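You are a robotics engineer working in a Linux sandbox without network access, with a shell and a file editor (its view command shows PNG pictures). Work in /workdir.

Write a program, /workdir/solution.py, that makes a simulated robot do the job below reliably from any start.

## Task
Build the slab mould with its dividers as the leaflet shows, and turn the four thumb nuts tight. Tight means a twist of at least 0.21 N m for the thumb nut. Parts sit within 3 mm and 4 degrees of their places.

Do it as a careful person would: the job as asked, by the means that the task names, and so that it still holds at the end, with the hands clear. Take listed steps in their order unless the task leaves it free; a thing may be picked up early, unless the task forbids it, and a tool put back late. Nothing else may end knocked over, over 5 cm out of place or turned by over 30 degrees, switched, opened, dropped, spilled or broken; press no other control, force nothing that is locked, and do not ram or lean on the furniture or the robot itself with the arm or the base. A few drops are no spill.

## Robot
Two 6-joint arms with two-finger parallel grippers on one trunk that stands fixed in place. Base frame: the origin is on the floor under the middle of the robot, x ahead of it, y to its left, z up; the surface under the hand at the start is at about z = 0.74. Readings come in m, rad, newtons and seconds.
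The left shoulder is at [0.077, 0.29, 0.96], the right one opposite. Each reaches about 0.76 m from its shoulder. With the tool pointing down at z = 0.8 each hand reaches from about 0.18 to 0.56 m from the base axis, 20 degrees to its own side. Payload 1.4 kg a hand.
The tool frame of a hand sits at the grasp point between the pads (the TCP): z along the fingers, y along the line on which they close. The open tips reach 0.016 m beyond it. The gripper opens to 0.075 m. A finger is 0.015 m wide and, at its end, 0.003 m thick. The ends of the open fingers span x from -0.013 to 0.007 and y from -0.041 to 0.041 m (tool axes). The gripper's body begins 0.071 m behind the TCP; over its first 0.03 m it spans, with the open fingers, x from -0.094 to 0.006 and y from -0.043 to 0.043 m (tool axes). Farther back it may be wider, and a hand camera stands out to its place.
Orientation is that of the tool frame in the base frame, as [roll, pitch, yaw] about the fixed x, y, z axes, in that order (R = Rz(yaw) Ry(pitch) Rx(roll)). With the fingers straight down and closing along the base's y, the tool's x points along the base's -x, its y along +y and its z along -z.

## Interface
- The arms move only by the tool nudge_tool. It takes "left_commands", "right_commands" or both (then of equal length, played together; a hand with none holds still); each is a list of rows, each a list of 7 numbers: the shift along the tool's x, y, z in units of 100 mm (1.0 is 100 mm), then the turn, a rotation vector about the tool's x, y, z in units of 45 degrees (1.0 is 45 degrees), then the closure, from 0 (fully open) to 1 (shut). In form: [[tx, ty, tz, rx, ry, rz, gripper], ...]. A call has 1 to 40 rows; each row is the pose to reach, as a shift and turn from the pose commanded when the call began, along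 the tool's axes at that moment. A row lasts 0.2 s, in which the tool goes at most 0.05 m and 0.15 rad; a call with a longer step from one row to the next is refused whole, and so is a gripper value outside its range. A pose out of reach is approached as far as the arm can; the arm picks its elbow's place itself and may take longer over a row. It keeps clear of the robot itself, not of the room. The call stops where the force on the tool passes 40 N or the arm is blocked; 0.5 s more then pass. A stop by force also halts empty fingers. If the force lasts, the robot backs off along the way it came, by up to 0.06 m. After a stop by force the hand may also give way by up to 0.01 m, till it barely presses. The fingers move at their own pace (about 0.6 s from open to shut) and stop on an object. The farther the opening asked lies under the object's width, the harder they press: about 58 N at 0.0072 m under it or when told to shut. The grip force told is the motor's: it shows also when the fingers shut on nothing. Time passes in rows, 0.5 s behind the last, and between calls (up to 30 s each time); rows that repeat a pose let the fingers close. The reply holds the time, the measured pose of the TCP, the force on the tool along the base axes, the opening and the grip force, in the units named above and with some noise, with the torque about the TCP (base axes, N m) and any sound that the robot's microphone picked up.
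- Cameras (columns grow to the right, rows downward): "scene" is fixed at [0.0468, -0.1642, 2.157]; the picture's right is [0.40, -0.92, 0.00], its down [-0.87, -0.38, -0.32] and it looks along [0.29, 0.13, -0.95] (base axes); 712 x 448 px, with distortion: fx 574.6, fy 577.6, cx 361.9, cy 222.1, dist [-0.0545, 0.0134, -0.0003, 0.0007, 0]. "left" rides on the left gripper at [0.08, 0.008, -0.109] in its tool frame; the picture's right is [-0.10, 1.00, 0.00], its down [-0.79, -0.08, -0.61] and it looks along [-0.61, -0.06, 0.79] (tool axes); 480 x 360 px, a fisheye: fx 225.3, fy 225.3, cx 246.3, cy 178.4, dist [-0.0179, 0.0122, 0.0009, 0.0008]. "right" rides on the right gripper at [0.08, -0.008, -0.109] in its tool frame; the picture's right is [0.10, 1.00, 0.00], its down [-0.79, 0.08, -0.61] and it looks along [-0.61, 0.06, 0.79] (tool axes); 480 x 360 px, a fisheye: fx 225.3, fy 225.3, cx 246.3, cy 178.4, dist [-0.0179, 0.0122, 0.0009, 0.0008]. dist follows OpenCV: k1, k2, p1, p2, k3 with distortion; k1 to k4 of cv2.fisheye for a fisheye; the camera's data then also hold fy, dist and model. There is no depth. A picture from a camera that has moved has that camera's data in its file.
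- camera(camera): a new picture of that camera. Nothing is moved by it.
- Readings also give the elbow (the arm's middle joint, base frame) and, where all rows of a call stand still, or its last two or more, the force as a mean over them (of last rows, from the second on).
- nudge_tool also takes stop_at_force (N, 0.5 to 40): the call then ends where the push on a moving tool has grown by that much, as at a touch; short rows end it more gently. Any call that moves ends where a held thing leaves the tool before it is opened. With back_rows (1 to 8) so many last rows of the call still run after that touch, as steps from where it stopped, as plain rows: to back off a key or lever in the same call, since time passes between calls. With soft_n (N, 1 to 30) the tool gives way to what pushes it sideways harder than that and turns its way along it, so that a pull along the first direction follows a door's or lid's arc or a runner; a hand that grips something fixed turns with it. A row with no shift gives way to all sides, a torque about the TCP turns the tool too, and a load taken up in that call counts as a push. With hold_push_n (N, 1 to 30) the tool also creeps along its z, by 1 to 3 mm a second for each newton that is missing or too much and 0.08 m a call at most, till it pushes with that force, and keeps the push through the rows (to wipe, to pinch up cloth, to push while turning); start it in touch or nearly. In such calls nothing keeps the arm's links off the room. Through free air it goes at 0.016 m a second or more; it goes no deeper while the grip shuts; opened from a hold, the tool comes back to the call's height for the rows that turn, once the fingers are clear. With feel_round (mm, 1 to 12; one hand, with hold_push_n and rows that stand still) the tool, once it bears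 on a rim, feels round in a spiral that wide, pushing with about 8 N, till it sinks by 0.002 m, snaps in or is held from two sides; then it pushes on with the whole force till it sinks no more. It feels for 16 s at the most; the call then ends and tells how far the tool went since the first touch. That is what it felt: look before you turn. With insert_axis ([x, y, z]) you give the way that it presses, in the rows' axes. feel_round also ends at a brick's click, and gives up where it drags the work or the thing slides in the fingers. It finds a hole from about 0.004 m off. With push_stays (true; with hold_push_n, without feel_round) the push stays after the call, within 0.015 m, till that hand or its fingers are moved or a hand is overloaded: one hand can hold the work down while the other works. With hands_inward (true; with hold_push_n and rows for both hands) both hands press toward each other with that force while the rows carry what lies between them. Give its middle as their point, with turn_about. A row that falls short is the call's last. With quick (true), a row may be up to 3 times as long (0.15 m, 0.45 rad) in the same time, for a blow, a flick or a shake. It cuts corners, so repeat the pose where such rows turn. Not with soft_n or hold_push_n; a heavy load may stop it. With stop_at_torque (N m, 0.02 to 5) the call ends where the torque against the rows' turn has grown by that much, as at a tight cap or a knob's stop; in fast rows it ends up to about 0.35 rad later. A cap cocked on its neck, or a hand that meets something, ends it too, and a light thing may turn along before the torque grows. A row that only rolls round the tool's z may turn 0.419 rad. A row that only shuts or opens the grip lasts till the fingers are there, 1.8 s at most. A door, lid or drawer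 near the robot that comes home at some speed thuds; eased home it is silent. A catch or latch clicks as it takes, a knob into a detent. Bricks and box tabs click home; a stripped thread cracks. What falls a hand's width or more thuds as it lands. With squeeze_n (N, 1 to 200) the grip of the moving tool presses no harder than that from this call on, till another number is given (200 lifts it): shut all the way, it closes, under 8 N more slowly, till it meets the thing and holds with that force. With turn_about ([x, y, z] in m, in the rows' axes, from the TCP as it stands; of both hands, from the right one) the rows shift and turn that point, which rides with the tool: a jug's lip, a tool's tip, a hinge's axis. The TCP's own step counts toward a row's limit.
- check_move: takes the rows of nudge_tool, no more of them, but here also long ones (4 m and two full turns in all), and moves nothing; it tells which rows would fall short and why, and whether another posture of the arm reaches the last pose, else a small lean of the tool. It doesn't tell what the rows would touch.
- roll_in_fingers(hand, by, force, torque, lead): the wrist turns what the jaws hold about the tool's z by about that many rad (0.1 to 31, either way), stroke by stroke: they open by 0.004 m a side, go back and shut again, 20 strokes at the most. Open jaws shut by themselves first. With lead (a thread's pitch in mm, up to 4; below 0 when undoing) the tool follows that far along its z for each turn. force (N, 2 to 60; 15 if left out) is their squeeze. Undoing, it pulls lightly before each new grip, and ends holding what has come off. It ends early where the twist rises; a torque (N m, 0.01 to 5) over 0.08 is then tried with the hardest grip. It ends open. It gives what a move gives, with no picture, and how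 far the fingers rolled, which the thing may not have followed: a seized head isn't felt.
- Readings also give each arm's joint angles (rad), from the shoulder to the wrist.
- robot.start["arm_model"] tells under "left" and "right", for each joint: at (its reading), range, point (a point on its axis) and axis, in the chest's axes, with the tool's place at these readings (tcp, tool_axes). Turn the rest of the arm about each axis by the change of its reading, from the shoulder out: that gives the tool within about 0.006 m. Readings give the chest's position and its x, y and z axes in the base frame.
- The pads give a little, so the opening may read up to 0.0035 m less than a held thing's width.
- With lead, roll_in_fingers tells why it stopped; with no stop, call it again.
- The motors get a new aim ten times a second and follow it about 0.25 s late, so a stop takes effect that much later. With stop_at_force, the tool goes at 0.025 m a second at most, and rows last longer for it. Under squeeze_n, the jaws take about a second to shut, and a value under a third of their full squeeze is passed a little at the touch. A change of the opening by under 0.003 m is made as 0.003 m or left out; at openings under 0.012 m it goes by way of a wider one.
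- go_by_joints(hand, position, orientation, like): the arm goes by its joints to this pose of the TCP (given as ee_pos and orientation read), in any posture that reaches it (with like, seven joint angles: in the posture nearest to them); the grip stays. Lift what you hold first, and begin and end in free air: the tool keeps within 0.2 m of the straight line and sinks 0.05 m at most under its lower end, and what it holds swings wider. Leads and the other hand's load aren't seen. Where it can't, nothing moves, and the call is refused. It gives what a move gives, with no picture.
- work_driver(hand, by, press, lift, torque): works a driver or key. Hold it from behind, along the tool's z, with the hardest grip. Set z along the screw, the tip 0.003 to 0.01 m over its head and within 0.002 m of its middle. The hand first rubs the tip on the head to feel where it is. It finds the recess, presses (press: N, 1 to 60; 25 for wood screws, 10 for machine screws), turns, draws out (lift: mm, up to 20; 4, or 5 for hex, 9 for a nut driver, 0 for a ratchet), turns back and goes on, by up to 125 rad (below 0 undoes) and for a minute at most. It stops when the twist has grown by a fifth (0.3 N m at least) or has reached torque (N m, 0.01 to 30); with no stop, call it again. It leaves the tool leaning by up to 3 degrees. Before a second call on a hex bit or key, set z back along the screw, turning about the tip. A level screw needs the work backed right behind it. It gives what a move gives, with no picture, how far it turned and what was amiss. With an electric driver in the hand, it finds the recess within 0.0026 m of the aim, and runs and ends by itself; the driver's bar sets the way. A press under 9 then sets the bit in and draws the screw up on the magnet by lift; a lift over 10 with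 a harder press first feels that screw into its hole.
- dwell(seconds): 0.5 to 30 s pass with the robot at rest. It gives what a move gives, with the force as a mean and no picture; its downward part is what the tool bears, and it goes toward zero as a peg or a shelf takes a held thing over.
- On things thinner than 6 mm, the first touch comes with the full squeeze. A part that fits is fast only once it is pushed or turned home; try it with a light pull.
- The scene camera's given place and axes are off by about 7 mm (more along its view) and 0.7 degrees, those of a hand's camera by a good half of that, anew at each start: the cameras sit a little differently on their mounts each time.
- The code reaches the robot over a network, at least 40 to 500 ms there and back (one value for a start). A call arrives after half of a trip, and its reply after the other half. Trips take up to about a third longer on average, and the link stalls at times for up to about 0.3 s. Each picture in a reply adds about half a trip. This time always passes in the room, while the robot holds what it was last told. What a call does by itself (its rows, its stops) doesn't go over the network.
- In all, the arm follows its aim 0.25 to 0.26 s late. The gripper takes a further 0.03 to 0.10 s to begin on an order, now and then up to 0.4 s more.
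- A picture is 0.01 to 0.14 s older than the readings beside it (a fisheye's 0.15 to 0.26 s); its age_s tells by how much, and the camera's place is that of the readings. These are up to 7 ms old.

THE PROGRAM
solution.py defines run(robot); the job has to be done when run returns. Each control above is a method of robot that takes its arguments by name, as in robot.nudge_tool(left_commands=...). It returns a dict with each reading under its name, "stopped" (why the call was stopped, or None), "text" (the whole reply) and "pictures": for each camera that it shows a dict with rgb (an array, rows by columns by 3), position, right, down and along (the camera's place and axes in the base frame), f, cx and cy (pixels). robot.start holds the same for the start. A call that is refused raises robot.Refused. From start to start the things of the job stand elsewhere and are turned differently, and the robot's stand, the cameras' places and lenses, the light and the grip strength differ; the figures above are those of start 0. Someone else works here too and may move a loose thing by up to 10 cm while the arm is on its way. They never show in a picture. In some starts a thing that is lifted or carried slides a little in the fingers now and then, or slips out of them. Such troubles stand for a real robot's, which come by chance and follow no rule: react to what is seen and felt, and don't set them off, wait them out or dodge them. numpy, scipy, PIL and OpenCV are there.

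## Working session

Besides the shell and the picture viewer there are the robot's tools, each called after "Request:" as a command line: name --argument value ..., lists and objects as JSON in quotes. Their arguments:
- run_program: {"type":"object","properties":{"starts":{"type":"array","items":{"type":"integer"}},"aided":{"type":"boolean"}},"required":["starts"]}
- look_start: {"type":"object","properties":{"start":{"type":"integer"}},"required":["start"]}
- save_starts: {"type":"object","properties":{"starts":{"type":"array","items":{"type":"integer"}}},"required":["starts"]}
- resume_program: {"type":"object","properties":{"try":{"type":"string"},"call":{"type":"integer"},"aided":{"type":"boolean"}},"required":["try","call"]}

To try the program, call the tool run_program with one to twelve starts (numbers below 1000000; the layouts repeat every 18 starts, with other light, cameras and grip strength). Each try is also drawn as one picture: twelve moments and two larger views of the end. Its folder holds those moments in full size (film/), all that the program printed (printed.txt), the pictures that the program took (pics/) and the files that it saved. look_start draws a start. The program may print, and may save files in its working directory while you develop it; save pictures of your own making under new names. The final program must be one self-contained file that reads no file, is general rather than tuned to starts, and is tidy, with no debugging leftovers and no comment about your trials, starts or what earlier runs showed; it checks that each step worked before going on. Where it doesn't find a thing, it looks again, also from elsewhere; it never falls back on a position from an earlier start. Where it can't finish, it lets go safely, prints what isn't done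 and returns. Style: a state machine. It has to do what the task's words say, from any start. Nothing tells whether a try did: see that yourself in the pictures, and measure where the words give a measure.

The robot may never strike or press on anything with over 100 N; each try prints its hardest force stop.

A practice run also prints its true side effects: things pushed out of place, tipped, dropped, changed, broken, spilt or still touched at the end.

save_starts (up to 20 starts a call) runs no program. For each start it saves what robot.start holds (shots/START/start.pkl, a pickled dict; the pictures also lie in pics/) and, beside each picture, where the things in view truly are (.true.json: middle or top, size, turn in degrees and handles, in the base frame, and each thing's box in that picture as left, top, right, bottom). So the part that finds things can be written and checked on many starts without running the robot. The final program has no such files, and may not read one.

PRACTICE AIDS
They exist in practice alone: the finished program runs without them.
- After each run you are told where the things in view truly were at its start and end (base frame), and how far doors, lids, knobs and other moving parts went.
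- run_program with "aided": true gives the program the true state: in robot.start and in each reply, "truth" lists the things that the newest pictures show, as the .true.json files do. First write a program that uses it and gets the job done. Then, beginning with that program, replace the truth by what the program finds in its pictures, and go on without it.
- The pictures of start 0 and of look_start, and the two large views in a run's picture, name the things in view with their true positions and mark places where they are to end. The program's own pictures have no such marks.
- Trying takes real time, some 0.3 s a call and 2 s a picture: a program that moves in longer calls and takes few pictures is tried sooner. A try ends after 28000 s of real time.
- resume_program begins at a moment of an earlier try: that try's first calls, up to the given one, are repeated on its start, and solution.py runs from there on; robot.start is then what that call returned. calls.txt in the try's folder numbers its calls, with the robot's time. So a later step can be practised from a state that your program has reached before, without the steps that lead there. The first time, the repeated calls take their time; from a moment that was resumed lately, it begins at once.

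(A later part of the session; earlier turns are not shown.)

```bash
cd /workdir && cat src/c_vision.py src/d_kin.py
```

```text
# ---------------------------------------------------------------- pictures

LENS_CIRCLE = 246
# How far from the model's edges those of the picture are sought, in pixels, round by round.
NEAR_SEARCH = (12, 8, 5, 3, 2.5)
WIDE_SEARCH = (24, 16) + NEAR_SEARCH


class Picture:
    """One picture: its lens, its white-balanced pixels and how much each pixel looks like each part."""

    def __init__(self, data, white=None):
        self.f = np.array([data["f"], data["fy"]])
        self.centre = np.array([data["cx"], data["cy"]])
        self.dist = np.array(data["dist"], float)
        self.fisheye = data["model"] == "fisheye"
        axes = np.stack([data["right"], data["down"], data["along"]], 1)
        self.given = frame(data["position"], Rotation.from_matrix(axes).as_rotvec())
        rgb = data["rgb"].astype(np.float32) + 1
        self.size = np.array(rgb.shape[1::-1])
        self.white = self.find_white(rgb, white)
        self.rgb = cv2.GaussianBlur(rgb, (0, 0), 0.5) / self.white
        self.maps = {}

    @staticmethod
    def find_white(rgb, known):
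        pixels = cv2.GaussianBlur(rgb, (0, 0), 1.5)[::3, ::3].reshape(-1, 3)
        level = pixels.mean(1)
        cast = np.log(pixels / (1 if known is None else known))
        grey = (np.abs(cast - cast[:, 1:2]).max(1) < (0.45 if known is None else 0.12)) & (level > 15)
        grey &= level >= np.percentile(level[grey], 70 if known is None else 85)
        white = np.median(pixels[grey], 0)
        return white if known is None else (known * white.mean() / known.mean()).astype(np.float32)

    def looks(self, colour):
        """For each pixel, from 0 to 1, whether it has this colour."""
        if not self.maps:
            r, g, b = cv2.split(cv2.GaussianBlur(self.rgb, (0, 0), 0.7))
            total = r + g + b + 0.02
            red, warm, level = (r - g) / total, (r + g - 2 * b) / total, total / 3
            self.maps = {
                "green": ramp(-red, 0.025, 0.055) * ramp(warm - 1.1 * red, -0.08, -0.02),
                "yellow": ramp(warm, 0.16, 0.34) * ramp(0.27 * warm - red, 0.0, 0.04),
                "blue": ramp(-warm, 0.12, 0.26) * ramp(1.4 * red - warm, -0.02, 0.05),
                "pink": ramp(red, 0.09, 0.2) * ramp(red - 1.1 * warm, -0.02, 0.06),
                "brown": (ramp(red, 0.035, 0.075) * ramp(warm - red, 0.0, 0.06) * ramp(red - 0.2 * warm, 0.0, 0.03)
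                          * ramp(-level, -0.7, -0.55)),
                "any": ramp(np.hypot(1.6 * red, 0.6 * warm), 0.06, 0.11) * ramp(level, 0.1, 0.2),
                "black": ramp(-level, -0.55, -0.38) * ramp(-np.hypot(1.6 * red, 0.6 * warm), -0.15, -0.08)}
        return self.maps[colour]

    def project(self, points):
        x, y, z = np.moveaxis(points, -1, 0)
        k = self.dist
        if self.fisheye:
            r = np.maximum(np.hypot(x, y), 1e-12)
            angle = np.arctan2(r, z)
            t = np.minimum(angle, 1.5) ** 2
            scale = angle * (1 + t * (k[0] + t * (k[1] + t * (k[2] + t * k[3])))) / r
            flat = np.stack([x * scale, y * scale], -1)
        else:
            x, y = x / np.maximum(z, 1e-3), y / np.maximum(z, 1e-3)
            t = x * x + y * y
            scale = 1 + t * (k[0] + t * (k[1] + t * k[4]))
            flat = np.stack([x * scale + 2 * k[2] * x * y + k[3] * (t + 2 * x * x),
                             y * scale + 2 * k[3] * x * y + k[2] * (t + 2 * y * y)], -1)
        return flat * self.f + self.centre

    def rays(self, pixels):
        pixels = np.asarray(pixels, float)
        flat = (pixels - self.centre) / self.f
        for _ in range(6):
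            if self.fisheye:
                angle = np.maximum(norm(flat), 1e-9)[..., None]
                ray = np.concatenate([flat * np.sin(angle) / angle, np.cos(angle)], -1)
            else:
                ray = unit(np.concatenate([flat, np.ones_like(flat[..., :1])], -1))
            flat = flat + (pixels - self.project(ray)) / self.f
        return ray

    def inside(self, pixels, border=3):
        ok = np.all((pixels > border) & (pixels < self.size - 1 - border), -1)
        return ok & (norm(pixels - self.centre) < LENS_CIRCLE - border) if self.fisheye else ok


def sample(image, pixels):
    pixels = np.asarray(pixels, np.float32)
    if pixels.ndim == 2:
        return sample(image, pixels[:, None])[:, 0]
    if not len(pixels):
        return np.zeros(pixels.shape[:2] + image.shape[2:], image.dtype)
    return cv2.remap(image, pixels[..., 0], pixels[..., 1], cv2.INTER_LINEAR, borderMode=cv2.BORDER_REPLICATE)


# ---------------------------------------------------------------- fitting models to pictures

class Node:
    """A frame in a tree of frames, with a shape if it can be seen."""

    def __init__(self, T, parent=None, shape=None):
        self.T, self.parent, self.shape = T, parent, shape

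    def world(self):
        return self.T if self.parent is None else self.parent.world() @ self.T

    def chain(self):
        return [self] + (self.parent.chain() if self.parent else [])

    def attach(self, parent):
        T = self.world()
        self.parent, self.T = parent, T if parent is None else inv(parent.world()) @ T

    def sensitivity(self):
        return np.eye(6)

    def correct(self, change, fitted=None):
        self.T = self.T @ untwist(change) if fitted is None else fitted


class View:
    """A picture, the frame of its camera and the pixels that the robot hides."""

    def __init__(self, picture, camera, pieces=()):
        self.picture, self.camera = picture, camera
        hidden = np.zeros(picture.rgb.shape[:2], np.uint8)
        for piece in pieces:
            points = apply(inv(camera.world()), piece)
            points = points[points[:, 2] > 0.005]
            if len(points) > 2:
                cv2.fillConvexPoly(hidden, cv2.convexHull(picture.project(points).clip(-2e3, 2e3).astype(np.int32)), 1)
        self.hidden = cv2.dilate(hidden, np.ones((7, 7), np.uint8))

    def pixels(self, points):
        return self.picture.project(apply(inv(self.camera.world()), points))

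    def clear(self, pixels, border=3):
        return self.picture.inside(pixels, border) & (sample(self.hidden, pixels) == 0)


def first_hit(eye, points, bodies):
    """Along the lines from the eye to the points: the share of the way at which a body is met, and which."""
    share, which = np.full(len(points), np.inf), np.full(len(points), -1)
    rays = points - eye
    along = unit(rays)
    for i, body in enumerate(bodies):
        T, boxes = body.world(), body.shape.boxes
        to_middle = apply(T, body.shape.middle) - eye
        near = np.flatnonzero(to_middle @ to_middle - (along @ to_middle) ** 2 < norm(body.shape.size) ** 2 / 4)
        local = rays[near] @ T[:3, :3]
        slope = (1 / np.where(np.abs(local) < 1e-9, 1e-9, local))[:, None]
        rel = boxes - apply(inv(T), eye)
        a, b = rel[:, 0] * slope, rel[:, 1] * slope
        enter, leave = np.minimum(a, b).max(-1), np.maximum(a, b).min(-1)
        enter = np.where((enter < leave) & (enter > 0), enter, np.inf).min(1)
        closer = enter < share[near]
        share[near[closer]], which[near[closer]] = enter[closer], i
    return share, which


def visible_edges(view, body, bodies, creases=True):
    """The body's edge points in sight: place in the body, pixel, outward normal, and whether its colour ends there."""
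    shape = body.shape
    camera = view.camera.world()
    T = inv(camera) @ body.world()
    points = apply(T, shape.points)
    sight = unit(points)
    normal_a, normal_b = shape.face_a @ T[:3, :3].T, shape.face_b @ T[:3, :3].T
    a, b = -np.sum(normal_a * sight, 1), -np.sum(normal_b * sight, 1)
    outline = (a > 0) != (b > 0)
    crease = (a > 0.1) & (b > 0.1) & (np.sum(normal_a * normal_b, 1) < 0.8) & creases
    pixels = view.picture.project(points)
    keep = np.flatnonzero((outline | crease) & (points[:, 2] > 0.01) & view.clear(pixels))
    points, pixels, outline, sight = points[keep], pixels[keep], outline[keep], sight[keep]
    tangent = shape.tangent[keep] @ T[:3, :3].T
    side = unit(np.cross(tangent, sight))
    side *= np.sign(np.sum(side * (normal_a + normal_b)[keep], 1))[:, None]
    run = view.picture.project(points + tangent * MM) - pixels
    normal = unit(run[:, ::-1] * [1, -1])
    normal *= np.sign(np.sum(normal * (view.picture.project(points + side * MM) - pixels), 1))[:, None]
    distance = norm(points)
    step = side * (2 * distance / view.picture.f[0])[:, None]
    share, which = first_hit(camera[:3, 3], apply(camera, np.vstack([points, points + step])), bodies)
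    n = len(points)
    slack = np.where(outline, 1.0, 1.5) * 2 * MM / distance
    seen = (share[:n] > 1 - slack) & (norm(run) > 0.12) & ~(outline & (share[n:] < 1 - 2 * slack))
    colours = np.array([other.shape.colour for other in bodies] + [""])
    border = outline & (colours[which[n:]] != shape.colour)
    seen &= border | creases
    return shape.points[keep][seen], pixels[seen], normal[seen], border[seen]


def find_edges(view, colour, pixels, normal, border, reach):
    """How far along each normal the picture shows the edge, in pixels, and how clearly (0 to 1)."""
    step = 0.5 if reach <= 6 else 1.0
    pad = int(3 / step)
    offsets = np.arange(-int(reach / step) - pad, int(reach / step) + pad + 1) * step
    line = pixels[:, None] + offsets[:, None] * normal[:, None]
    across = normal[:, None, ::-1] * [1.2, -1.2]
    rgb = sum(sample(view.picture.rgb, line + k * across) for k in (-1, 0, 1)) / 3
    match = sum(sample(view.picture.looks(colour), line + k * across) for k in (-1, 0, 1)) / 3
    clear = view.clear(line, 1)

    def at(values, shift):
        k = pad + int(round(shift / step))
        return values[:, k:k + len(offsets) - 2 * pad]

    slope = norm(at(rgb, 1) - at(rgb, -1))
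    contrast = slope / (norm(at(rgb, 0)) + 0.25)
    inner, outer = np.max([at(match, k) for k in (-3, -2, -1)], 0), np.min([at(match, k) for k in (1, 2, 3)], 0)
    gate = np.where(border[:, None], inner * (1 - 0.9 * outer), inner * at(match, 2))
    peak = np.zeros_like(slope, bool)
    peak[:, 1:-1] = (slope[:, 1:-1] >= slope[:, :-2]) & (slope[:, 1:-1] > slope[:, 2:])
    quality = peak * gate * ramp(contrast, 0.035, 0.12) * at(clear, -2) * at(clear, 2)
    offsets = offsets[pad:-pad]
    best = np.argmax(quality * (0.25 + np.minimum(contrast, 0.5)) * np.exp(-(offsets / reach) ** 2), 1)
    rows, k = np.arange(len(best)), np.clip(best, 1, len(offsets) - 2)
    left, mid, right = slope[rows, k - 1], slope[rows, k], slope[rows, k + 1]
    fine = np.clip(0.5 * (right - left) / np.maximum(2 * mid - left - right, 1e-6), -0.5, 0.5)
    return offsets[k] + fine * step, quality[rows, best] * np.where(border, 1.0, 0.5)


class Marks:
    """Where one picture shows the edges of one body."""

    def __init__(self, view, body, bodies, reach):
        self.view, self.body = view, body
        self.points, pixels, self.normal, self.border = visible_edges(view, body, bodies, creases=reach <= 4)
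        offset, self.quality = find_edges(view, body.shape.colour, pixels, self.normal, self.border, reach)
        self.target = pixels + offset[:, None] * self.normal

    def errors(self):
        return np.sum((self.target - self.view.pixels(apply(self.body.world(), self.points))) * self.normal, 1)

    def agree(self):
        return (self.quality > np.where(self.border, 0.3, 0.15)) & (np.abs(self.errors()) < 1.0)


class Fit:
    """Moves the free frames until the edges of the watched bodies lie on the edges in the pictures."""

    def __init__(self, pairs, bodies, free, covariance, reaches=NEAR_SEARCH, guess=None):
        self.free, self.before = free, [node.T for node in free]
        self.prior = np.linalg.inv(covariance)
        for node, T in (guess or {}).items():
            node.T = T
        for reach in reaches:
            self.marks = [Marks(view, body, bodies, reach) for view, body in pairs]
            for scale in (reach / 2, reach / 4, reach / 6):
                self.solve(max(scale, 0.5))
        self.after = [node.T for node in free]
        self.expected, self.found, self.details = ({body: 0 for _, body in pairs} for _ in range(3))
        for marks in self.marks:
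            agree = marks.agree()
            self.expected[marks.body] += int(marks.border.sum())
            self.found[marks.body] += int(np.sum(agree & marks.border))
            self.details[marks.body] += int(agree.sum())
        self.change = self.moves()
        self.surprise = np.sqrt(self.change @ self.prior @ self.change)
        for node, T in zip(free, self.before):
            node.T = T

    def moves(self):
        return twist(inv(np.array(self.before)) @ np.array([node.T for node in self.free])).ravel()

    def solve(self, scale):
        H, g = self.prior.copy(), -self.prior @ self.moves()
        for marks in self.marks:
            seer, seen = marks.view.camera.chain(), marks.body.chain()
            signs = [(node in seen) - (node in seer) for node in self.free]
            if not len(marks.points) or not any(signs):
                continue
            world = apply(marks.body.world(), marks.points)
            pixels = marks.view.pixels(world + np.vstack([np.zeros(3), np.eye(3) * 1e-5])[:, None])
            error = np.sum((marks.target - pixels[0]) * marks.normal, 1)
            gradient = np.sum((pixels[1:] - pixels[0]) * marks.normal, -1).T / 1e-5
            J, columns = [], []
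            for i in np.flatnonzero(signs):
                T = self.free[i].world()
                local = signs[i] * gradient @ T[:3, :3]
                J += [local, np.cross(apply(inv(T), world), local)]
                columns += range(6 * i, 6 * i + 6)
            J = np.hstack(J)
            weighted = J * (marks.quality / (1 + (error / scale) ** 2) ** 2 / max(scale, 1.0) ** 2)[:, None]
            H[np.ix_(columns, columns)] += weighted.T @ J
            g[columns] += weighted.T @ error
        self.covariance = np.linalg.inv(H)
        for node, change in zip(self.free, (self.covariance @ g).reshape(-1, 6)):
            node.T = node.T @ untwist(change)

    def support(self, *bodies):
        """The share of the outline in sight that the pictures confirm."""
        return sum(self.found.get(b, 0) for b in bodies) / max(sum(self.expected.get(b, 0) for b in bodies), 12)


class Belief:
    """One Kalman filter over the errors of all frames and of the arms' calibrations."""

    def __init__(self):
        self.covariance, self.rows = np.zeros((0, 0)), {}

    def loosen(self, node, noise, keep=1.0):
        """Adds doubt about a frame; with keep at 0 all that was known of it is forgotten."""
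        if node not in self.rows:
            self.rows[node] = slice(len(self.covariance), len(self.covariance) + len(noise))
            self.covariance = np.pad(self.covariance, (0, len(noise)))
        rows = self.rows[node]
        self.covariance[:, rows] *= keep
        self.covariance.T[:, rows] *= keep
        self.covariance[rows, rows] += np.diag(noise ** 2)

    def selector(self, nodes):
        A = np.zeros((6 * len(nodes), len(self.covariance)))
        for i, node in enumerate(nodes):
            A[6 * i:6 * i + 6, self.rows[node]] = node.sensitivity()
        return A

    def pin(self, node):
        """A new frame that stays where this one is now, and shares its errors."""
        chain, steps = node.chain(), untwist(np.eye(6) * 1e-6)
        offsets = [inv(link.world()) @ node.world() for link in chain]
        A = np.hstack([twist(inv(T) @ steps @ T).T / 1e-6 for T in offsets]) @ self.selector(chain)
        A = np.vstack([np.eye(len(self.covariance)), A])
        pinned = Node(node.world())
        self.rows[pinned] = slice(len(A) - 6, len(A))
        self.covariance = A @ self.covariance @ A.T
        self.loosen(pinned, sigma(0.1, 0.02))
        return pinned

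    def fit(self, pairs, bodies, **options):
        chains = [node for view, body in pairs for node in view.camera.chain() + body.chain()]
        free = [node for node in self.rows if node in chains]
        A = self.selector(free)
        return Fit(pairs, bodies, free, A @ self.covariance @ A.T, **options)

    def absorb(self, fit):
        gain = self.covariance @ self.selector(fit.free).T @ fit.prior
        change, fitted = gain @ fit.change, dict(zip(fit.free, fit.after))
        self.covariance -= gain @ (np.linalg.inv(fit.prior) - fit.covariance) @ gain.T
        self.covariance = (self.covariance + self.covariance.T) / 2
        for node, rows in self.rows.items():
            node.correct(change[rows], fitted.get(node))
# ---------------------------------------------------------------- the arms' geometry

SIDES = {"left": 1, "right": -1}
SHOULDER, UPPER_ARM, FOREARM, WRIST_LINK = 0.02, 0.264, 0.2523, 0.074
WRIST_TO_TCP = np.array([0.044, 0, 0.1664])
LINKS = np.array([[0, 0, 0], [SHOULDER, 0, 0], [0, 0, UPPER_ARM], [0, 0, FOREARM], [0, 0, WRIST_LINK], [0, 0, 0]])
AXES = np.array([Z, Y, Y, Y, -X, Z])
# Swivel, shoulder, elbow (0 when straight), wrist pitch, wrist lean and roll.
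JOINT_LOW = np.array([-2.0, -1.5, 0.16, -1.29, -1.53, -2.055])
JOINT_HIGH = np.array([2.0, 2.05, 2.8, 1.772, 1.53, 2.055])
WIDEST = 0.075


def forward(root, q):
    """The frames of the six joints and of the tool, for any number of postures."""
    frames = [root]
    for i in range(6):
        frames.append(frames[-1] @ frame(LINKS[i], q[..., i, None] * AXES[i]))
    return np.stack(frames[1:] + [frames[-1] @ frame(WRIST_TO_TCP)], -3)


def backward(root, T):
    """The posture for each tool pose; beyond reach the elbow angle goes below zero."""
    T = inv(root) @ T
    R = T[..., :3, :3]
    wrist = T[..., :3, 3] - R @ WRIST_TO_TCP
    swivel = np.arctan2(wrist[..., 1], wrist[..., 0])
    c, s = np.cos(swivel)[..., None], np.sin(swivel)[..., None]
    out, side, up = c * R[..., 0, :] + s * R[..., 1, :], c * R[..., 1, :] - s * R[..., 0, :], R[..., 2, :]
    pitch = np.arctan2(out[..., 2], -up[..., 2])
    u = np.hypot(wrist[..., 0], wrist[..., 1]) - SHOULDER - WRIST_LINK * np.sin(pitch)
    v = wrist[..., 2] + WRIST_LINK * np.cos(pitch)
    cosine = (u * u + v * v - UPPER_ARM ** 2 - FOREARM ** 2) / (2 * UPPER_ARM * FOREARM)
    bend = np.arccos(np.clip(cosine, -1, 1)) - np.sqrt(2 * np.clip(cosine - 1, 0, 2))
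    shoulder = np.arctan2(u, v) - np.arctan2(FOREARM * np.sin(bend), UPPER_ARM + FOREARM * np.cos(bend))
    ahead = -np.cos(pitch)[..., None] * out - np.sin(pitch)[..., None] * up
    return np.stack([swivel, shoulder, bend, np.pi - pitch - shoulder - bend,
                     np.arcsin(np.clip(side[..., 2], -1, 1)), np.arctan2(-ahead[..., 1], ahead[..., 0])], -1)


def leeway(q):
    """How far a posture is from the nearest joint limit; a centimetre of spare reach counts as 0.1 rad."""
    spare = np.minimum(q - JOINT_LOW, JOINT_HIGH - q)
    spare[..., 2] = np.minimum(0.645 * (q[..., 2] * np.abs(q[..., 2]) - JOINT_LOW[2] ** 2), JOINT_HIGH[2] - q[..., 2])
    return spare.min(-1)


def within_limits(q):
    """The nearest posture that the joints allow; an arm that is too straight bends without turning the tool."""
    return np.clip(q + np.maximum(JOINT_LOW - q, 0)[..., 2:3] * [0, -0.5, 1, -0.5, 0, 0], JOINT_LOW, JOINT_HIGH)


def gravity_load(q):
    """Roughly the torque that the arm's own weight puts on each joint."""
    upper, fore, wrist = np.moveaxis(np.sin(np.cumsum(q[..., 1:4], -1)), -1, 0)
    lean = -0.67 * np.sin(q[..., 4]) * np.cos(q[..., 1:4].sum(-1))
    pitch = wrist * (0.94 + 0.67 * np.cos(q[..., 4]))
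    return np.stack([0 * upper, 9.6 * upper + 5.4 * fore + pitch, 5.4 * fore + pitch, pitch, lean, 0 * upper], -1)


# A finger from its tip upward: height along the tool, far edge, thickness. Its near edge is straight.
FINGER = np.array([(16, -5.5, 2.2), (11, -9.3, 2.4), (5.8, -13, 3.2), (-2.6, -20.8, 4.7), (-13.5, -30.3, 6.6),
                   (-24, -39.5, 10.7), (-34.4, -48.5, 15), (-44, -57, 19), (-54, -66, 22.8), (-70, -80, 22.8)])
FINGER_FACE = np.array([(x, thick, z) for z, far, thick in FINGER
                        for x in np.linspace(far, min(8.3, 18 - 0.8 * z), 3 + int(-far / 11))]) * MM
# The rest of the arm as boxes, with the frame that carries each.
LIMBS = [(6, Shape("gripper", boxes=[(-94, 8, -46, 46, -101, -71)])),
         (6, Shape("wrist", boxes=[(-80, -8, -36, 36, -200, -101)])),
         (6, Shape("camera", boxes=[(64, 106, -26, 26, -138, -97)])),
         (6, Shape("stalk", boxes=[(-8, 70, -10, 10, -135, -108)])),
         (3, Shape("wrist link", boxes=[(-58, 58, -58, 58, -50, 110)])),
         (2, Shape("forearm", boxes=[(-75, 35, -40, 40, -40, 250)])),
         (1, Shape("upper arm", boxes=[(-40, 40, -45, 45, 0, 264)]))]
LIMB_POINTS = [shape.filling(0.02 if link == 6 else 0.05) for link, shape in LIMBS]


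def make_finger(side):
    """The edges of a finger that the hand's own camera sees."""
    shape = Shape("finger", "black")
    outer = np.array([(8.02, 2.18, 10.93), (8.22, 6.46, -13.47), (8.66, 22.8, -54.12)]) * [1, side, 1]
    inner = np.array([(-5.44, 0, 15.63), (-13.03, -0.29, 5.79), (-20.79, 0.03, -2.63), (-48.47, 1.81, -34.41)]) * [1, side, 1]
    for p, q in zip(outer, outer[1:]):
        shape.edge(p, q, X, (-0.8, side, 0.6), 2.0)
    for p, q in zip(inner, inner[1:]):
        shape.edge(p, q, (0.1, -side, 0), (-1, 0, 0.6), 2.0)
    return shape


FINGER_EDGES = {side: make_finger(side) for side in (-1, 1)}


def finger_points(side, narrow, wide, layers=2):
    """Points through the space that a finger takes up at openings from narrow to wide."""
    return np.linspace(FINGER_FACE * [1, 0, 1] + Y * narrow / 2, FINGER_FACE + Y * wide / 2, layers).reshape(-1, 3) * [1, side, 1]


@functools.cache
def finger_shape(width):
    """Both fingers as boxes, at an opening in mm."""
    return Shape("fingers", boxes=[(far, 8.3, side * width / 2, side * (width / 2 + thick), z, tip)
                                   for (tip, _, _), (z, far, thick) in zip(FINGER, FINGER[1:]) for side in (-1, 1)])
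```

```bash
cd /workdir && cat src/e_arm.py
```

```text
# ---------------------------------------------------------------- the robot among the things

# An arm's errors: its root, its joints' zeros, their sag per N m, its tool, and what changes with posture.
SLACK = sigma(0.8, 0.2)
ARM_DOUBT = np.concatenate([sigma(4, 0.6), np.full(6, 2.5 * DEG), np.array([0, 0.3, 0.3, 1, 1, 0]) * DEG,
                            sigma(2.5, 0.7), SLACK])
STRIDE, TURN_STRIDE, JOINT_STRIDE = 0.04, 0.12, 0.1
GUARD_FORCE = 16
FURNITURE = [Node(frame(), shape=Shape("furniture", boxes=[box])) for box in (
    (-500, 1500, -1500, 1500, 0, TABLE / MM), (-300, 160, -420, 420, 0, 890), (-300, 70, -70, 70, 0, 1500))]


def read_pose(reply, hand):
    return frame(reply[hand + "_ee_pos"], Rotation.from_euler("xyz", reply[hand + "_orientation"]).as_rotvec())


class Arm(Node):
    """As a node, an arm is the true pose of its tool. Postures are joint angles as the motors read them."""

    def __init__(self, hand, reply):
        super().__init__(frame())
        self.hand, self.side = hand, SIDES[hand]
        self.root = frame((0.06, 0.3 * self.side, 0.96))
        self.errors = np.zeros((5, 6))
        self.aim = read_pose(reply, hand)
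        self.mount = inv(self.aim) @ Picture(reply["pictures"][hand]).given
        self.camera = Node(self.mount, self)
        self.lens = Picture(reply["pictures"][hand])
        self.white, self.opening, self.held, self.span = None, WIDEST, None, 0.0
        self.width = reply[hand + "_gripper_width"]
        self.stand(self.aim)

    def stand(self, read):
        self.q = backward(self.root, read)
        self.T = self.frames(self.q)[6]

    def frames(self, q, errors=None):
        root, zero, sag, tool, slack = self.errors if errors is None else errors
        frames = forward(self.root @ untwist(root), q + zero + sag * gravity_load(q))
        frames[..., 6, :, :] = frames[..., 6, :, :] @ untwist(tool) @ untwist(slack)
        return frames

    def posture(self, T):
        root, zero, sag, tool, slack = self.errors
        q = backward(self.root @ untwist(root), T @ inv(untwist(tool) @ untwist(slack))) - zero
        return q - sag * gravity_load(q - sag * gravity_load(q - sag * gravity_load(q)))

    def aimed(self):
        """The posture that the arm was last told to take."""
        return backward(self.root, self.aim)

    def lag(self):
        """From where the tool is to where it was told to be."""
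        return self.frames(self.aimed())[6, :3, 3] - self.T[:3, 3]

    def has_lost(self):
        return self.held is not None and self.width < self.span / 2

    def cloud(self, postures):
        return np.vstack([apply(limb.T, limb.shape.filling(0.04)) for q in postures for limb in self.standing(q)])

    def standing(self, q):
        """The arm's limbs and load as they would be at a posture."""
        frames = self.frames(q)
        load = [Node(frames[6] @ self.held.T, shape=self.held.shape)] if self.held else []
        return [Node(frames[link], shape=shape) for link, shape in [(6, finger_shape(round(self.width / MM)))] + LIMBS] + load

    def sensitivity(self):
        tools = np.array([self.frames(self.q, self.errors + step)[6] for step in np.eye(30).reshape(30, 5, 6) * 1e-6])
        return twist(inv(self.frames(self.q)[6]) @ tools).T / 1e-6

    def correct(self, change, fitted=None):
        self.errors = self.errors + change.reshape(5, 6)
        if fitted is not None:
            self.errors[4] = twist(untwist(self.errors[4]) @ inv(self.frames(self.q)[6]) @ fitted)
        self.T = self.frames(self.q)[6]

    def pieces(self, for_own_camera):
        """Convex clouds of points that cover what of the arm may get into a picture."""
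        fingers = [finger_points(side, self.width, self.width) for side in (-1, 1)]
        pieces = [apply(self.T, points[half]) for points in fingers
                  for half in (points[:, 2] > -0.014, points[:, 2] < -0.013)]
        frames, limbs = self.frames(self.q), list(zip(LIMBS, LIMB_POINTS))
        return pieces + [apply(frames[link], points) for (link, _), points in (limbs[:1] if for_own_camera else limbs)]


def gaps(points, bodies, far=0.06):
    """The distance from each point to the nearest of the bodies."""
    flat = points.reshape(-1, 3)
    gap = np.full(len(flat), far)
    for body in bodies:
        shape, local = body.shape, apply(inv(body.world()), flat)
        near = np.flatnonzero(np.all((local > shape.low - far) & (local < shape.high + far), 1))
        gap[near] = np.minimum(gap[near], box_gap(local[near, None], shape.boxes[:, 0], shape.boxes[:, 1]).min(1))
    return gap.reshape(points.shape[:-1])


class Station:
    """Moves the arms, takes pictures and keeps track of where everything is."""

    def __init__(self, robot):
        self.robot, self.reply, self.belief = robot, robot.start, Belief()
        self.arms = [Arm(hand, robot.start) for hand in SIDES]
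        self.things, self.obstacles, self.missing = [], list(FURNITURE), []
        self.random = np.random.default_rng(0)
        self.scene = Node(Picture(robot.start["pictures"]["scene"]).given)
        self.belief.loosen(self.scene, sigma((8, 8, 15), 0.8))
        for arm in self.arms:
            self.belief.loosen(arm, ARM_DOUBT)
            self.belief.loosen(arm.camera, sigma(3.5, 0.4))

    def other(self, arm):
        return self.arms[arm is self.arms[0]]

    def holder(self):
        return next((arm for arm in self.arms if arm.held), None)

    def family(self, thing):
        return [node for node in self.things if thing in node.chain()]

    # ------------------------------------------------------------ moving

    def take(self, reply):
        self.reply = reply
        for arm in self.arms:
            read = read_pose(reply, arm.hand)
            keep = np.exp(-norm(backward(arm.root, read) - arm.q) / 0.7)
            noise = np.r_[np.zeros(24), SLACK * np.sqrt(1 - keep ** 2)]
            self.belief.loosen(arm, noise, np.r_[np.ones(24), np.full(6, keep)])
            arm.errors[4] *= keep
            arm.stand(read)
            arm.width = reply[arm.hand + "_gripper_width"]

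    def send(self, aims, **options):
        """Plays one row for each of the arms' aims; returns why it was cut short, if it was."""
        rows = {}
        for arm, poses in aims.items():
            steps = twist(inv(arm.aim) @ poses) * np.repeat([10, 4 / np.pi], 3)
            rows[arm.hand + "_commands"] = [step + [1 - arm.opening / WIDEST] for step in steps.tolist()]
        reply = self.robot.nudge_tool(**rows, **options)
        self.take(reply)
        cut = reply["stopped"] or ("out of reach" in reply["text"] and "out of reach")
        for arm, poses in aims.items():
            arm.aim = read_pose(reply, arm.hand) if cut else poses[-1]
        for arm in self.arms:
            if arm.has_lost():
                raise Trouble(f"the {arm.held.shape.name} has slipped out of the {arm.hand} hand")
        return cut

    def follow(self, paths, stride=STRIDE, turn=TURN_STRIDE, rest=1, **options):
        """Takes each arm through its postures, gently starting and ending, at most a stride and a turn in each row."""
        paths = {arm: np.vstack([arm.aimed(), q]) for arm, q in paths.items()}
        effort = 1e-9
        for arm, q in paths.items():
            poses = forward(arm.root, q)[:, 6]
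            steps = twist(inv(poses[:-1]) @ poses[1:])
            effort = np.maximum(effort, np.max([norm(steps[:, :3]) / stride, norm(steps[:, 3:]) / turn,
                                                np.abs(np.diff(q[:, :5], axis=0)).max(1) / JOINT_STRIDE], 0))
        effort, run_up = np.r_[0, np.cumsum(effort)], np.ceil(np.max(stride) / 0.0125)
        for count in itertools.count(1):
            pace = np.minimum(np.minimum(np.arange(1, count + 1), np.arange(count, 0, -1)) / run_up, 1)
            if pace.sum() >= effort[-1]:
                break
        stops = np.cumsum(np.r_[pace, np.zeros(rest)]) * effort[-1] / pace.sum()
        aims = {arm: forward(arm.root, np.stack([np.interp(stops, effort, joint) for joint in q.T], 1))[:, 6]
                for arm, q in paths.items()}
        for first in range(0, len(stops), 40):
            cut = self.send({arm: poses[first:first + 40] for arm, poses in aims.items()}, **options)
            if cut and any(name.startswith("stop_at") for name in options):
                return cut
            if cut:
                raise Trouble(f"a move was cut short: {cut}")
        return None

    def line(self, arm, *poses):
        """Aims that take the tool along straight lines, with allowance for how far it trails them."""
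        corners = [arm.T, *poses]
        q = arm.posture(np.concatenate([between(A, B, np.linspace(0.1, 1, 10)) for A, B in zip(corners, poses)]))
        if leeway(q[-1]) < -0.04:
            raise Trouble("a pose is out of reach")
        return within_limits(within_limits(q) + arm.aimed() - arm.q)

    def straight(self, arm, *poses, stride=0.02, **options):
        return self.follow({arm: self.line(arm, *poses)}, stride, **options)

    def settle(self, arm, T, tolerance=0.7 * MM, tries=3):
        """Moves on until the tool and its load are this near the pose; returns whether its way was free."""
        points = apply(arm.held.T, arm.held.shape.filling(1)) if arm.held else 0.03 * np.eye(3)
        for _ in range(tries):
            miss = apply(arm.T, points) - apply(T, points)
            note("    miss", (miss.mean(0) / MM).round(1), (np.abs(miss).max(0) / MM).round(1), ((arm.aimed() - arm.q) * 1e3).round())  #dbg
            if norm(miss * [1, 1, 0.5]).max() < tolerance:
                break
            if self.straight(arm, T, stride=0.01, rest=0, stop_at_force=GUARD_FORCE):
                return False
        return True

    def grip(self, arms, opening, squeeze=200):
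        for arm in arms:
            arm.opening = opening
        self.send({arm: arm.aim[None] for arm in arms}, squeeze_n=squeeze)

    def relax(self, arms):
        """Takes the strain out of arms that have pushed or pulled."""
        self.follow({arm: arm.q[None] for arm in arms}, rest=0)

    def room(self, arm, q, openings, ignore=(), laden=True, shy=True):
        """For each posture, how much room the arm and its load have beyond a safe margin."""
        frames = arm.frames(q)
        near = np.vstack([finger_points(side, min(openings), max(openings), 4) for side in (-1, 1)])
        margin = np.interp(-near[:, 2], (0, 0.07), (0.0004, 0.004))
        if arm.held and laden:
            near = np.vstack([near, apply(arm.held.T, arm.held.shape.filling(0.012))])
        points = np.concatenate([apply(frames[..., 6, :, :], near)] + [
            apply(frames[..., link, :, :], cloud) for (link, _), cloud in zip(LIMBS, LIMB_POINTS)], -2)
        margin = np.r_[margin, np.zeros(len(near) - len(margin)), np.full(points.shape[-2] - len(near), 0.006)]
        bodies = [body for body in self.things + self.obstacles if body is not arm.held and body not in ignore]
        room = (gaps(points, bodies) - margin).min(-1)
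        other = self.other(arm)
        return np.minimum(room, gaps(points, other.standing(other.q)).min(-1) - 0.02) if shy else room

    def route(self, arm, start, goal):
        """Postures from start to goal, with the arm raised on the way as far as it takes, and the room at each."""
        share = np.linspace(0, 1, 25)
        progress, hump = share ** 2 * (3 - 2 * share), np.sin(np.pi * share) ** 0.8
        best = (-np.inf, None)
        for rise, fold in ((0, 0), (0.1, 0), (0.2, 0.05), (0.3, 0.15), (0.45, 0.35), (0.7, 0.8)):
            q = start + np.outer(progress, goal - start) + np.outer(hump, [0, -rise, fold, 0.7 * (rise - fold), 0, 0])
            q[1:-1] = within_limits(q[1:-1])
            room = self.room(arm, q, (arm.width, max(arm.width, arm.opening)))
            needed = np.minimum(np.minimum(room[0] + 0.03 * progress, room[-1] + 0.03 * progress[::-1]) + 0.006 * hump ** 3, 0.008)
            wanted = np.minimum(np.minimum(room[0] + 0.12 * share, room[-1] + 0.12 * share[::-1]), 0.032)
            worth = np.min(room - wanted) - 0.01 * rise
            if room[-1] > -0.003 and np.all(room > needed - 0.0015) and worth > best[0]:
                best = (worth, (q, room))
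            if room[-1] < -0.003 or best[0] > -0.01 * rise - 0.002:
                break
        return best[1]

    def detour(self, arm, goal):
        """Two routes to the goal, by way of the arm's home or of some posture near either end; or none."""
        ends = np.array([arm.aimed(), goal] * 40)
        stops = np.vstack([self.home(arm), within_limits(ends + self.random.normal(0, 0.25, ends.shape))])
        for stop in stops[self.room(arm, stops, [WIDEST]) > 0.02][:20]:
            last = self.route(arm, stop, goal)
            first = last and self.route(arm, arm.aimed(), stop)
            if first:
                return [first, last]
        return []

    def home(self, arm):
        return arm.posture(planar(0.32, 0.33 * arm.side, 0.99, 0) @ DOWN)

    def make_way(self, arm, *poses):
        """Sends the other arm home if this one would come near it at any of the tool poses."""
        other = self.other(arm)
        if gaps(arm.cloud(arm.posture(np.array(poses))), other.standing(other.q)).min() < 0.055:
            self.travel(other, self.home(other))

    def rise(self, arm, height, way=Z):
        """Goes straight up, or another way, as far as the arm reaches."""
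        poses = slide(way, np.linspace(0, height, 12)) @ arm.T
        spare = leeway(arm.posture(poses))
        self.straight(arm, poses[np.sum(np.cumprod(spare[1:] > min(spare[0], 0) - 0.02))])

    def travel(self, arm, goal, right_of_way=True):
        """Goes through free air, slowly where there is little room; the other arm makes way if it has to."""
        if norm(goal - arm.aimed()) < 0.005:
            return
        direct, other = self.route(arm, arm.aimed(), goal), self.other(arm)
        if not direct and right_of_way:
            with contextlib.suppress(Trouble):
                self.travel(other, self.home(other), False)
            direct = self.route(arm, arm.aimed(), goal)
        legs = [direct] if direct else self.detour(arm, goal)
        if not legs:
            raise Trouble(f"the {arm.hand} arm has no free way")
        for q, room in legs:
            self.follow({arm: q}, np.clip(0.008 + np.convolve(room, np.ones(3) / 3, "same"), 0.012, STRIDE))

    # ------------------------------------------------------------ looking

    def gauge_camera(self, arm, picture):
        """Finds how the camera sits on the gripper from where it sees the fingers."""
        view = View(picture, arm.camera)
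        fingers = [Node(slide(Y, side * arm.width / 2), arm, FINGER_EDGES[side]) for side in (-1, 1)]
        fit = self.belief.fit([(view, finger) for finger in fingers], [], reaches=(16, 12, 8, 5, 3, 2.5))
        note("fingers", arm.hand, round(fit.support(*fingers), 2), (twist(inv(arm.mount) @ fit.after[-1]) / sigma(1, 1)).round(2))  #dbg
        if fit.support(*fingers) > 0.5:
            self.belief.absorb(fit)

    def photograph(self, arm=None, gauge=False):
        """A view from the arm's camera, or from the scene camera."""
        name = arm.hand if arm else "scene"
        picture = Picture(self.robot.camera(camera=name)["pictures"][name], arm.white if arm else None)
        if arm and arm.white is None:
            arm.white = picture.white
        if gauge:
            self.gauge_camera(arm, picture)
        pieces = [piece for each in self.arms for piece in each.pieces(each is arm)]
        return View(picture, arm.camera if arm else self.scene, pieces)

    def presence(self, thing, views):
        """How far the views show the thing's colour where it should be, from 0 to 1; 1 if they show too little."""
        points, likes = apply(thing.world(), thing.shape.core), []
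        for view in views:
            pixels = view.pixels(points)
            seen = first_hit(view.camera.world()[:3, 3], points, self.things)[1] == self.things.index(thing)
            likes += list(sample(view.picture.looks(thing.shape.colour), pixels[seen & view.clear(pixels)]))
        return np.mean(likes) if len(likes) > len(points) / 3 else 1.0

    def observe(self, views, within=0.45, skip=(), reaches=NEAR_SEARCH):
        """Updates all that the views show and returns it; things that are not where they were are noted as missing."""
        pairs = [(view, thing) for view in views for thing in self.things
                 if thing not in skip and norm(thing.world()[:3, 3] - view.camera.world()[:3, 3]) < within
                 and view.clear(view.pixels(apply(thing.world(), thing.shape.points[::7]))).any()]
        while pairs:
            fit = self.belief.fit(pairs, self.things, reaches=reaches)
            if fit.support(*fit.found) < 0.5 and reaches is NEAR_SEARCH:
                note("  relocalising", round(fit.support(*fit.found), 2))  #dbg
                reaches = WIDE_SEARCH
                for arm in {view.camera.parent for view in views} - {None}:
                    self.belief.loosen(arm, np.r_[np.zeros(24), 5 * SLACK])
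                continue
            note("fit", round(fit.surprise, 1), " ".join(f"{t.shape.name[:5]}:{fit.support(t):.2f}/{n}" for t, n in fit.expected.items() if n and (fit.support(t) < 0.8 or t.parent in self.arms)))  #dbg
            show(views, fit)  #dbg
            poor = [thing for thing, count in fit.expected.items() if count >= 12 and fit.support(thing) < 0.4]
            if not poor:
                self.belief.absorb(fit)
                seen = [thing for thing, count in fit.found.items() if count >= 6]
                self.missing = [thing for thing in self.missing if thing not in seen]
                return seen
            note("  poor", [(t.shape.name, round(float(self.presence(t, views)), 2)) for t in poor])  #dbg
            self.missing += [thing for thing in poor if thing not in self.missing and self.presence(thing, views) < 0.45]
            pairs = [pair for pair in pairs if pair[1] not in poor]
        return []

    def look(self, *arms, **options):
        return self.observe([self.photograph(arm) for arm in arms], **options)
```

```bash
cd /workdir && cat src/f_find.py
```

```text
# ---------------------------------------------------------------- finding things

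CELL = 0.002
WORK_AREA = (0.16, 0.93, -0.62, 0.56)
UNKNOWN_PLACE = sigma((15, 15, 0.05), (0.03, 0.03, 4))
UNKNOWN_POSE = sigma(6, 7)
LYING_DOUBT = sigma((1.5, 1.5, 0), (0, 0, 0.6))
IN_RACK = sigma((1.5, 0.7, 0.1), (1.5, 0.05, 0.6))


def around(thing, reach):
    x, y = thing.world()[:2, 3]
    return x - reach, x + reach, y - reach, y + reach


class Plan:
    """The table from above, as a grid."""

    def __init__(self, x0, x1, y0, y1, cell=CELL):
        self.xs, self.ys = np.arange(x0, x1, cell), np.arange(y0, y1, cell)

    def points(self, height):
        return np.stack(np.broadcast_arrays(self.xs[:, None], self.ys, TABLE + height), -1)

    def gather(self, views, image_of, heights):
        """The mean over the views of the least value along each cell's upright, and where any view sees it."""
        total = weight = 0
        for view in views:
            pixels = [view.pixels(self.points(height)) for height in heights]
            sharp = view.picture.f[0] / norm(self.points(0) - view.camera.world()[:3, 3])
            seen = np.all([view.clear(p) for p in pixels], 0) * sharp ** 2
            total = total + seen * np.min([sample(image_of(view.picture), p) for p in pixels], 0)
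            weight = weight + seen
        return (total / np.maximum(weight, 1)).astype(np.float32), weight > 0


def stencil(outlines, yaw):
    """Rewards a colour within the outlines and punishes it just round them."""
    half = int(max(norm(outline).max() for outline in outlines) / CELL) + 8
    inside, hull = np.zeros((2, 2 * half + 1, 2 * half + 1), np.uint8)
    corners = [np.round((apply(spin(Z, yaw), outline)[:, 1::-1] / CELL + half) * 8).astype(np.int32) for outline in outlines]
    for points in corners:
        cv2.fillConvexPoly(inside, cv2.convexHull(points), 1, shift=3)
    cv2.fillConvexPoly(hull, cv2.convexHull(np.vstack(corners)), 1, shift=3)
    away = cv2.distanceTransform(1 - hull, cv2.DIST_L2, 3)
    ring = (away > 1.5) & (away < 6)
    return (inside / inside.sum() - ring / ring.sum()).astype(np.float32)


def likely_places(members, views, area, yaws=None, level=0.0, count=6):
    """Poses at which a rigid group of (shape, pose) best explains the colours in the views."""
    plan, layers = Plan(*area), []
    for colour in {shape.colour for shape, _ in members}:
        outlines = [apply(T, shape.points) for shape, T in members if shape.colour == colour]
        low, high = np.vstack(outlines)[:, 2].min() + level, np.vstack(outlines)[:, 2].max() + level
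        like, seen = plan.gather(views, lambda picture: picture.looks(colour), (0.8 * low + 0.2 * high, 0.1 * low + 0.9 * high))
        layers.append((np.where(seen, like, 0.2 if yaws is None else 0.5).astype(np.float32), outlines))
    if yaws is None:
        yaws = [0.0] if members[0][0] is NUT else np.arange(0, 180 * len(layers), 4) * DEG
    scores = np.array([sum(cv2.filter2D(like, -1, stencil(outlines, yaw), borderType=cv2.BORDER_CONSTANT)
                           for like, outlines in layers) for yaw in yaws]) / len(layers)
    best, places = scores.max(0), []
    while len(places) < count and best.max() > 0.2:
        i, j = np.unravel_index(best.argmax(), best.shape)
        places.append(planar(plan.xs[i], plan.ys[j], TABLE + level, yaws[scores[:, i, j].argmax()]))
        note("  candidate", members[0][0].name, places[-1][:2, 3].round(3), round(yaw_of(places[-1]) / DEG), best.max().round(2))  #dbg
        best[norm(plan.points(0)[..., :2] - places[-1][:2, 3]) < 0.024] = 0
    return places


class Clues:
    """What one view says about a part that may lie anyhow: where its colour shows and no known thing explains it."""

    def __init__(self, view, shape, known):
        self.view, self.shape, self.eye = view, shape, view.camera.world()[:3, 3]
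        pixels = np.stack(np.meshgrid(*(np.arange(0, n, 2.0) for n in view.picture.size)), -1)
        depth, which = first_hit(self.eye, apply(view.camera.world(), view.picture.rays(pixels.reshape(-1, 2))), known)
        alike = np.array([thing.shape.colour == shape.colour for thing in known] + [False], np.uint8)
        explained = cv2.dilate(alike[which].reshape(pixels.shape[:2]), np.ones((3, 3), np.uint8))
        votes = np.minimum(2 * sample(view.picture.looks(shape.colour), pixels) - 0.8, 1.2 * (1 - explained))
        self.votes = (votes * view.clear(pixels)).astype(np.float32)
        self.depth = np.minimum(depth, 9).reshape(pixels.shape[:2]).astype(np.float32)

    def at(self, points):
        pixels = self.view.pixels(points) / 2
        return sample(self.votes, pixels) * (norm(points - self.eye) < sample(self.depth, pixels) + 0.004)

    def merit(self, poses):
        """How much of the colour the part would cover at each pose, less what it would cover of other colours."""
        middles, normals = self.shape.skin
        points = apply(poses, middles)
        facing = np.sum(normals @ np.swapaxes(poses[:, :3, :3], 1, 2) * unit(self.eye - points), -1)
        return np.sum(np.maximum(facing, 0) * self.at(points), 1)


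def likely_poses(shape, views, area, known, random, count=4):
    """Poses at which a fallen part best explains the colours in the views, by a random search."""
    clues = [Clues(view, shape, known) for view in views]

    def merit(poses):
        poses = poses @ frame(-shape.middle)
        sunk = np.maximum(-0.001 - gaps(apply(poses, shape.core), known + FURNITURE[:1], 0), 0).mean(1)
        return sum(each.merit(poses) for each in clues) - 3 * norm(shape.size) * sunk

    plan = Plan(*area, 0.005)
    points = np.concatenate([plan.points(height) for height in np.arange(0.003, 0.1, 0.008)])
    votes = sum(each.at(points) for each in clues).ravel()
    middles = points.reshape(-1, 3)[random.choice(np.argsort(-votes)[:150 if shape is NUT else 600], 3000)]
    yaw, roll = random.uniform(-np.pi, np.pi, (2, len(middles)))
    poses = planar(*middles.T, yaw) @ spin(Y, random.normal(0, 10 * DEG, len(middles))) @ spin(X, roll)
    poses = poses[np.argsort(-merit(poses))[:48]]
    for spread in np.geomspace(1, 0.12, 14):
        steps = random.normal(0, spread * sigma((22, 10, 10), (35, 10, 12)), (len(poses), 20, 6))
        steps *= random.random(steps.shape) < 0.5
        steps[:, 0] = 0
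        tried = poses[:, None] @ untwist(steps)
        merits = merit(tried.reshape(-1, 4, 4)).reshape(len(poses), -1)
        poses = tried[np.arange(len(poses)), merits.argmax(1)][np.argsort(-merits.max(1))[:max(len(poses) - 3, 16)]]
    distinct = []
    for T in poses:
        if all(norm((T - other)[:3, 3]) > 0.01 or np.abs(np.sum(T * other, 0)[:3]).min() < 0.95 for other in distinct):
            distinct.append(T)
    return [T @ frame(-shape.middle) for T in distinct[:count]]


def laid_flat(shape, T):
    """The nearest pose with a face on the table, or None if the part is not near one."""
    k = np.argmax(np.abs(T[2, :3]))
    up = T[:3, k] * np.sign(T[2, k])
    level = spin(unit(np.cross(up, Z)), np.arccos(min(up[2], 1)))
    flat = frame(apply(T, shape.middle)) @ level @ frame(-apply(T, shape.middle)) @ T
    flat = raised(flat, TABLE - apply(flat, shape.filling(1))[:, 2].min())
    return flat if norm(apply(flat, shape.filling(1)) - apply(T, shape.filling(1))).max() < 0.005 else None


class Finder(Station):
    """Finds the things of the job."""

    def __init__(self, robot):
        super().__init__(robot)
        self.base, self.patch, self.first_places = None, None, {}

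    def kept(self, view):
        """The view, made to last when the arm moves on."""
        view.camera = self.belief.pin(view.camera)
        return view

    def members(self, thing):
        return [node for node in self.family(thing) if node.shape not in RACK_LOADS] or [thing]

    def overlaps(self, thing):
        family = self.family(thing)
        points = np.vstack([apply(node.world(), node.shape.filling(0.008)) for node in self.members(thing)])
        return np.mean(gaps(points, [node for node in self.things if node not in family]) < -0.002) > 0.1

    def try_places(self, thing, views, guesses, enough):
        """Fits the thing to the views from each (pose, doubt) and keeps the best; returns whether it is good."""
        family, before, best = self.family(thing), thing.T, (0, None, None)
        pairs = [(view, node) for view in views for node in family]
        for number, (thing.T, doubt) in enumerate(guesses, 1):
            self.belief.loosen(thing, doubt, keep=0)
            if not self.overlaps(thing):
                fit = self.belief.fit(pairs, self.things, reaches=(10, 7, 5, 3, 2.5))
                merit = sum(fit.details.values()) * fit.support(*family)
                note("  locate", thing.shape.name, thing.T[:3, 3].round(3), thing.T[2, :3].round(1), round(fit.support(*family), 2), sum(fit.details.values()))  #dbg
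                if fit.support(*family) > 0.45 and merit > best[0]:
                    best = (merit, fit, doubt)
            if best[1] and best[1].support(*family) > enough and number % 2 == 0:
                break
        thing.T = before
        if best[1]:
            self.belief.loosen(thing, best[2], keep=0)
            self.belief.absorb(best[1])
        return best[1] is not None

    def locate(self, thing, views, area=WORK_AREA, anyhow=False):
        """Searches the views for a thing that stands on the table with all that it carries, or that lies anyhow."""
        group = [(node.shape, inv(thing.world()) @ node.world()) for node in self.members(thing)]
        guesses = [(place @ spin(Z, yaw), UNKNOWN_PLACE) for place in likely_places(group, views, area, count=3 if anyhow else 6)
                   for yaw in (0, np.pi)]
        if not anyhow:
            return self.try_places(thing, views, guesses, 0.72)
        shape, known = thing.shape, [other for other in self.things if other is not thing]
        guesses += [(pose @ shape.turned(X, roll), UNKNOWN_POSE) for pose in likely_poses(shape, views, area, known, self.random)
                    for roll in (0, np.pi)]
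        if not self.try_places(thing, views, guesses, 1):
            return False
        if thing.T[2, 2] < 0 and shape in (END_WALL, SIDE_WALL, BAR):
            thing.T = thing.T @ shape.turned(Y, np.pi)
        flat = laid_flat(shape, thing.T)
        thing.T = thing.T if flat is None else flat
        self.belief.loosen(thing, self.lying_doubt(thing), keep=0)
        return True

    def lying_doubt(self, thing):
        """How a thing that rests on something may have shifted."""
        return sigma(1.2, 1.2) if laid_flat(thing.shape, thing.T) is None else as_seen_from(thing.T, LYING_DOUBT)

    def add(self, shape):
        """A new thing, as yet nowhere, with its load if it is a rack."""
        thing = Node(frame(), shape=shape)
        self.things.append(thing)
        for part, y in RACK_LOADS.get(shape, ()):
            self.things.append(Node(frame((0, y * MM, 6 * MM)), thing, part))
            self.belief.loosen(self.things[-1], IN_RACK, keep=0)
        return thing

    def find_base(self, views):
        """Finds the base, and by it the true places of the cameras."""
        places = likely_places([(BASE, frame())], views, WORK_AREA)
        if not places:
            raise Trouble("the base is not in sight")
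        base = self.add(BASE)
        base.T = places[0]
        self.belief.loosen(base, sigma((30, 30, 0.05), (0.05, 0.05, 5)), keep=0)
        used = []
        for view in sorted(views, key=lambda view: -view.clear(view.pixels(apply(base.T, BASE.points))).mean()):
            yaws = yaw_of(base.T) + np.arange(-8, 9, 2) * DEG
            for place in likely_places([(BASE, frame())], [view], around(base, 0.24), yaws, count=2):
                fit = self.belief.fit([(view, base)], [base], reaches=(16, 12, 8, 5, 3, 2.5), guess={base: place})
                note("  base", round(fit.support(base), 2), fit.expected[base], round(fit.surprise, 1))  #dbg
                if fit.support(base) > 0.55 and fit.surprise < 6:
                    self.belief.absorb(fit)
                    used.append(view)
                    break
        return base, used

    def take_stock(self, views):
        """Finds all things of the job in views whose cameras are as yet only roughly known."""
        self.things, doubt = [], self.belief.covariance.copy()
        self.base, views = self.find_base(views)
        for shape in (LONG_RACK, SHORT_RACK, END_WALL, END_WALL, BAR, BAR, NUT, NUT, NUT, NUT):
            if not self.locate(self.add(shape), views):
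                raise Trouble(f"a {shape.name} is not in sight")
        self.belief.covariance[:len(doubt), :len(doubt)] = doubt
        for thing in self.things:
            self.belief.loosen(thing, IN_RACK if thing.parent else UNKNOWN_PLACE, keep=0)
        self.observe(views, within=3, reaches=(5, 4, 3, 3, 2.5, 2.5))
        for thing in self.things:
            self.belief.loosen(thing, sigma(0, 0) if thing.parent else LYING_DOUBT)
        self.first_places = {thing: thing.world() for thing in self.things}
        self.map_table(views)

    def map_table(self, views):
        """Notes the patch of table that the kit covers, the leaflet behind the bars and whatever else stands about."""
        corners = np.vstack([apply(thing.world(), thing.shape.filling(1)) for thing in self.things])[:, :2]
        self.patch = corners.min(0), corners.max(0)
        x, y = max((thing.T[0, 3], thing.T[1, 3]) for thing in self.things if thing.shape is BAR)
        leaflet = Node(frame((x + 0.028, y, TABLE), (0, 12 * DEG, 0)), shape=Shape("leaflet", boxes=[(0, 99, -225, 225, 0, 330)]))
        self.obstacles = FURNITURE + [leaflet]
        plan = Plan(self.patch[0][0], x + 0.05, self.patch[0][1] - 0.2, self.patch[1][1] + 0.2, 0.004)
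        floor = plan.points(0.012).reshape(-1, 3)
        strange = self.coloured(floor, views, 0.6) & (gaps(floor, self.things + [leaflet]) > 0.02)
        labels, number = ndimage.label(ndimage.binary_opening(strange.reshape(len(plan.xs), -1), np.ones((3, 3))))
        self.obstacles += [self.clutter(floor[labels.ravel() == label + 1], views) for label in range(number)]

    def coloured(self, points, views, majority):
        """Whether the views agree that something other than the table or the kit is at each point."""
        votes = count = 0
        for view in views:
            pixels = view.pixels(points)
            seen = view.clear(pixels) & (first_hit(view.camera.world()[:3, 3], points, self.things)[0] > 1.1)
            votes, count = votes + seen * sample(view.picture.looks("any"), pixels), count + seen
        return votes > np.maximum(majority * count, 1.1)

    def clutter(self, spot, views):
        """A box round a strange thing. It ends where the views cease to agree; a slim thing may have a pale cap."""
        (x, y), (a, b), angle = cv2.minAreaRect((spot[:, :2] / MM).astype(np.float32))
        height = 12
        while height < 150 and self.coloured(spot + Z * (height - 8) * MM, views, 0.8).mean() > 0.7:
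            height += 4
        note("clutter", round(x), round(y), round(a), round(b), height)  #dbg
        height = height + 4 if min(a, b) > 30 else max(height + 30, 70)
        shape = Shape("clutter", boxes=[(-a / 2 - 5, a / 2 + 5, -b / 2 - 5, b / 2 + 5, 0, height)])
        return Node(planar(x * MM, y * MM, TABLE, angle * DEG), shape=shape)
```

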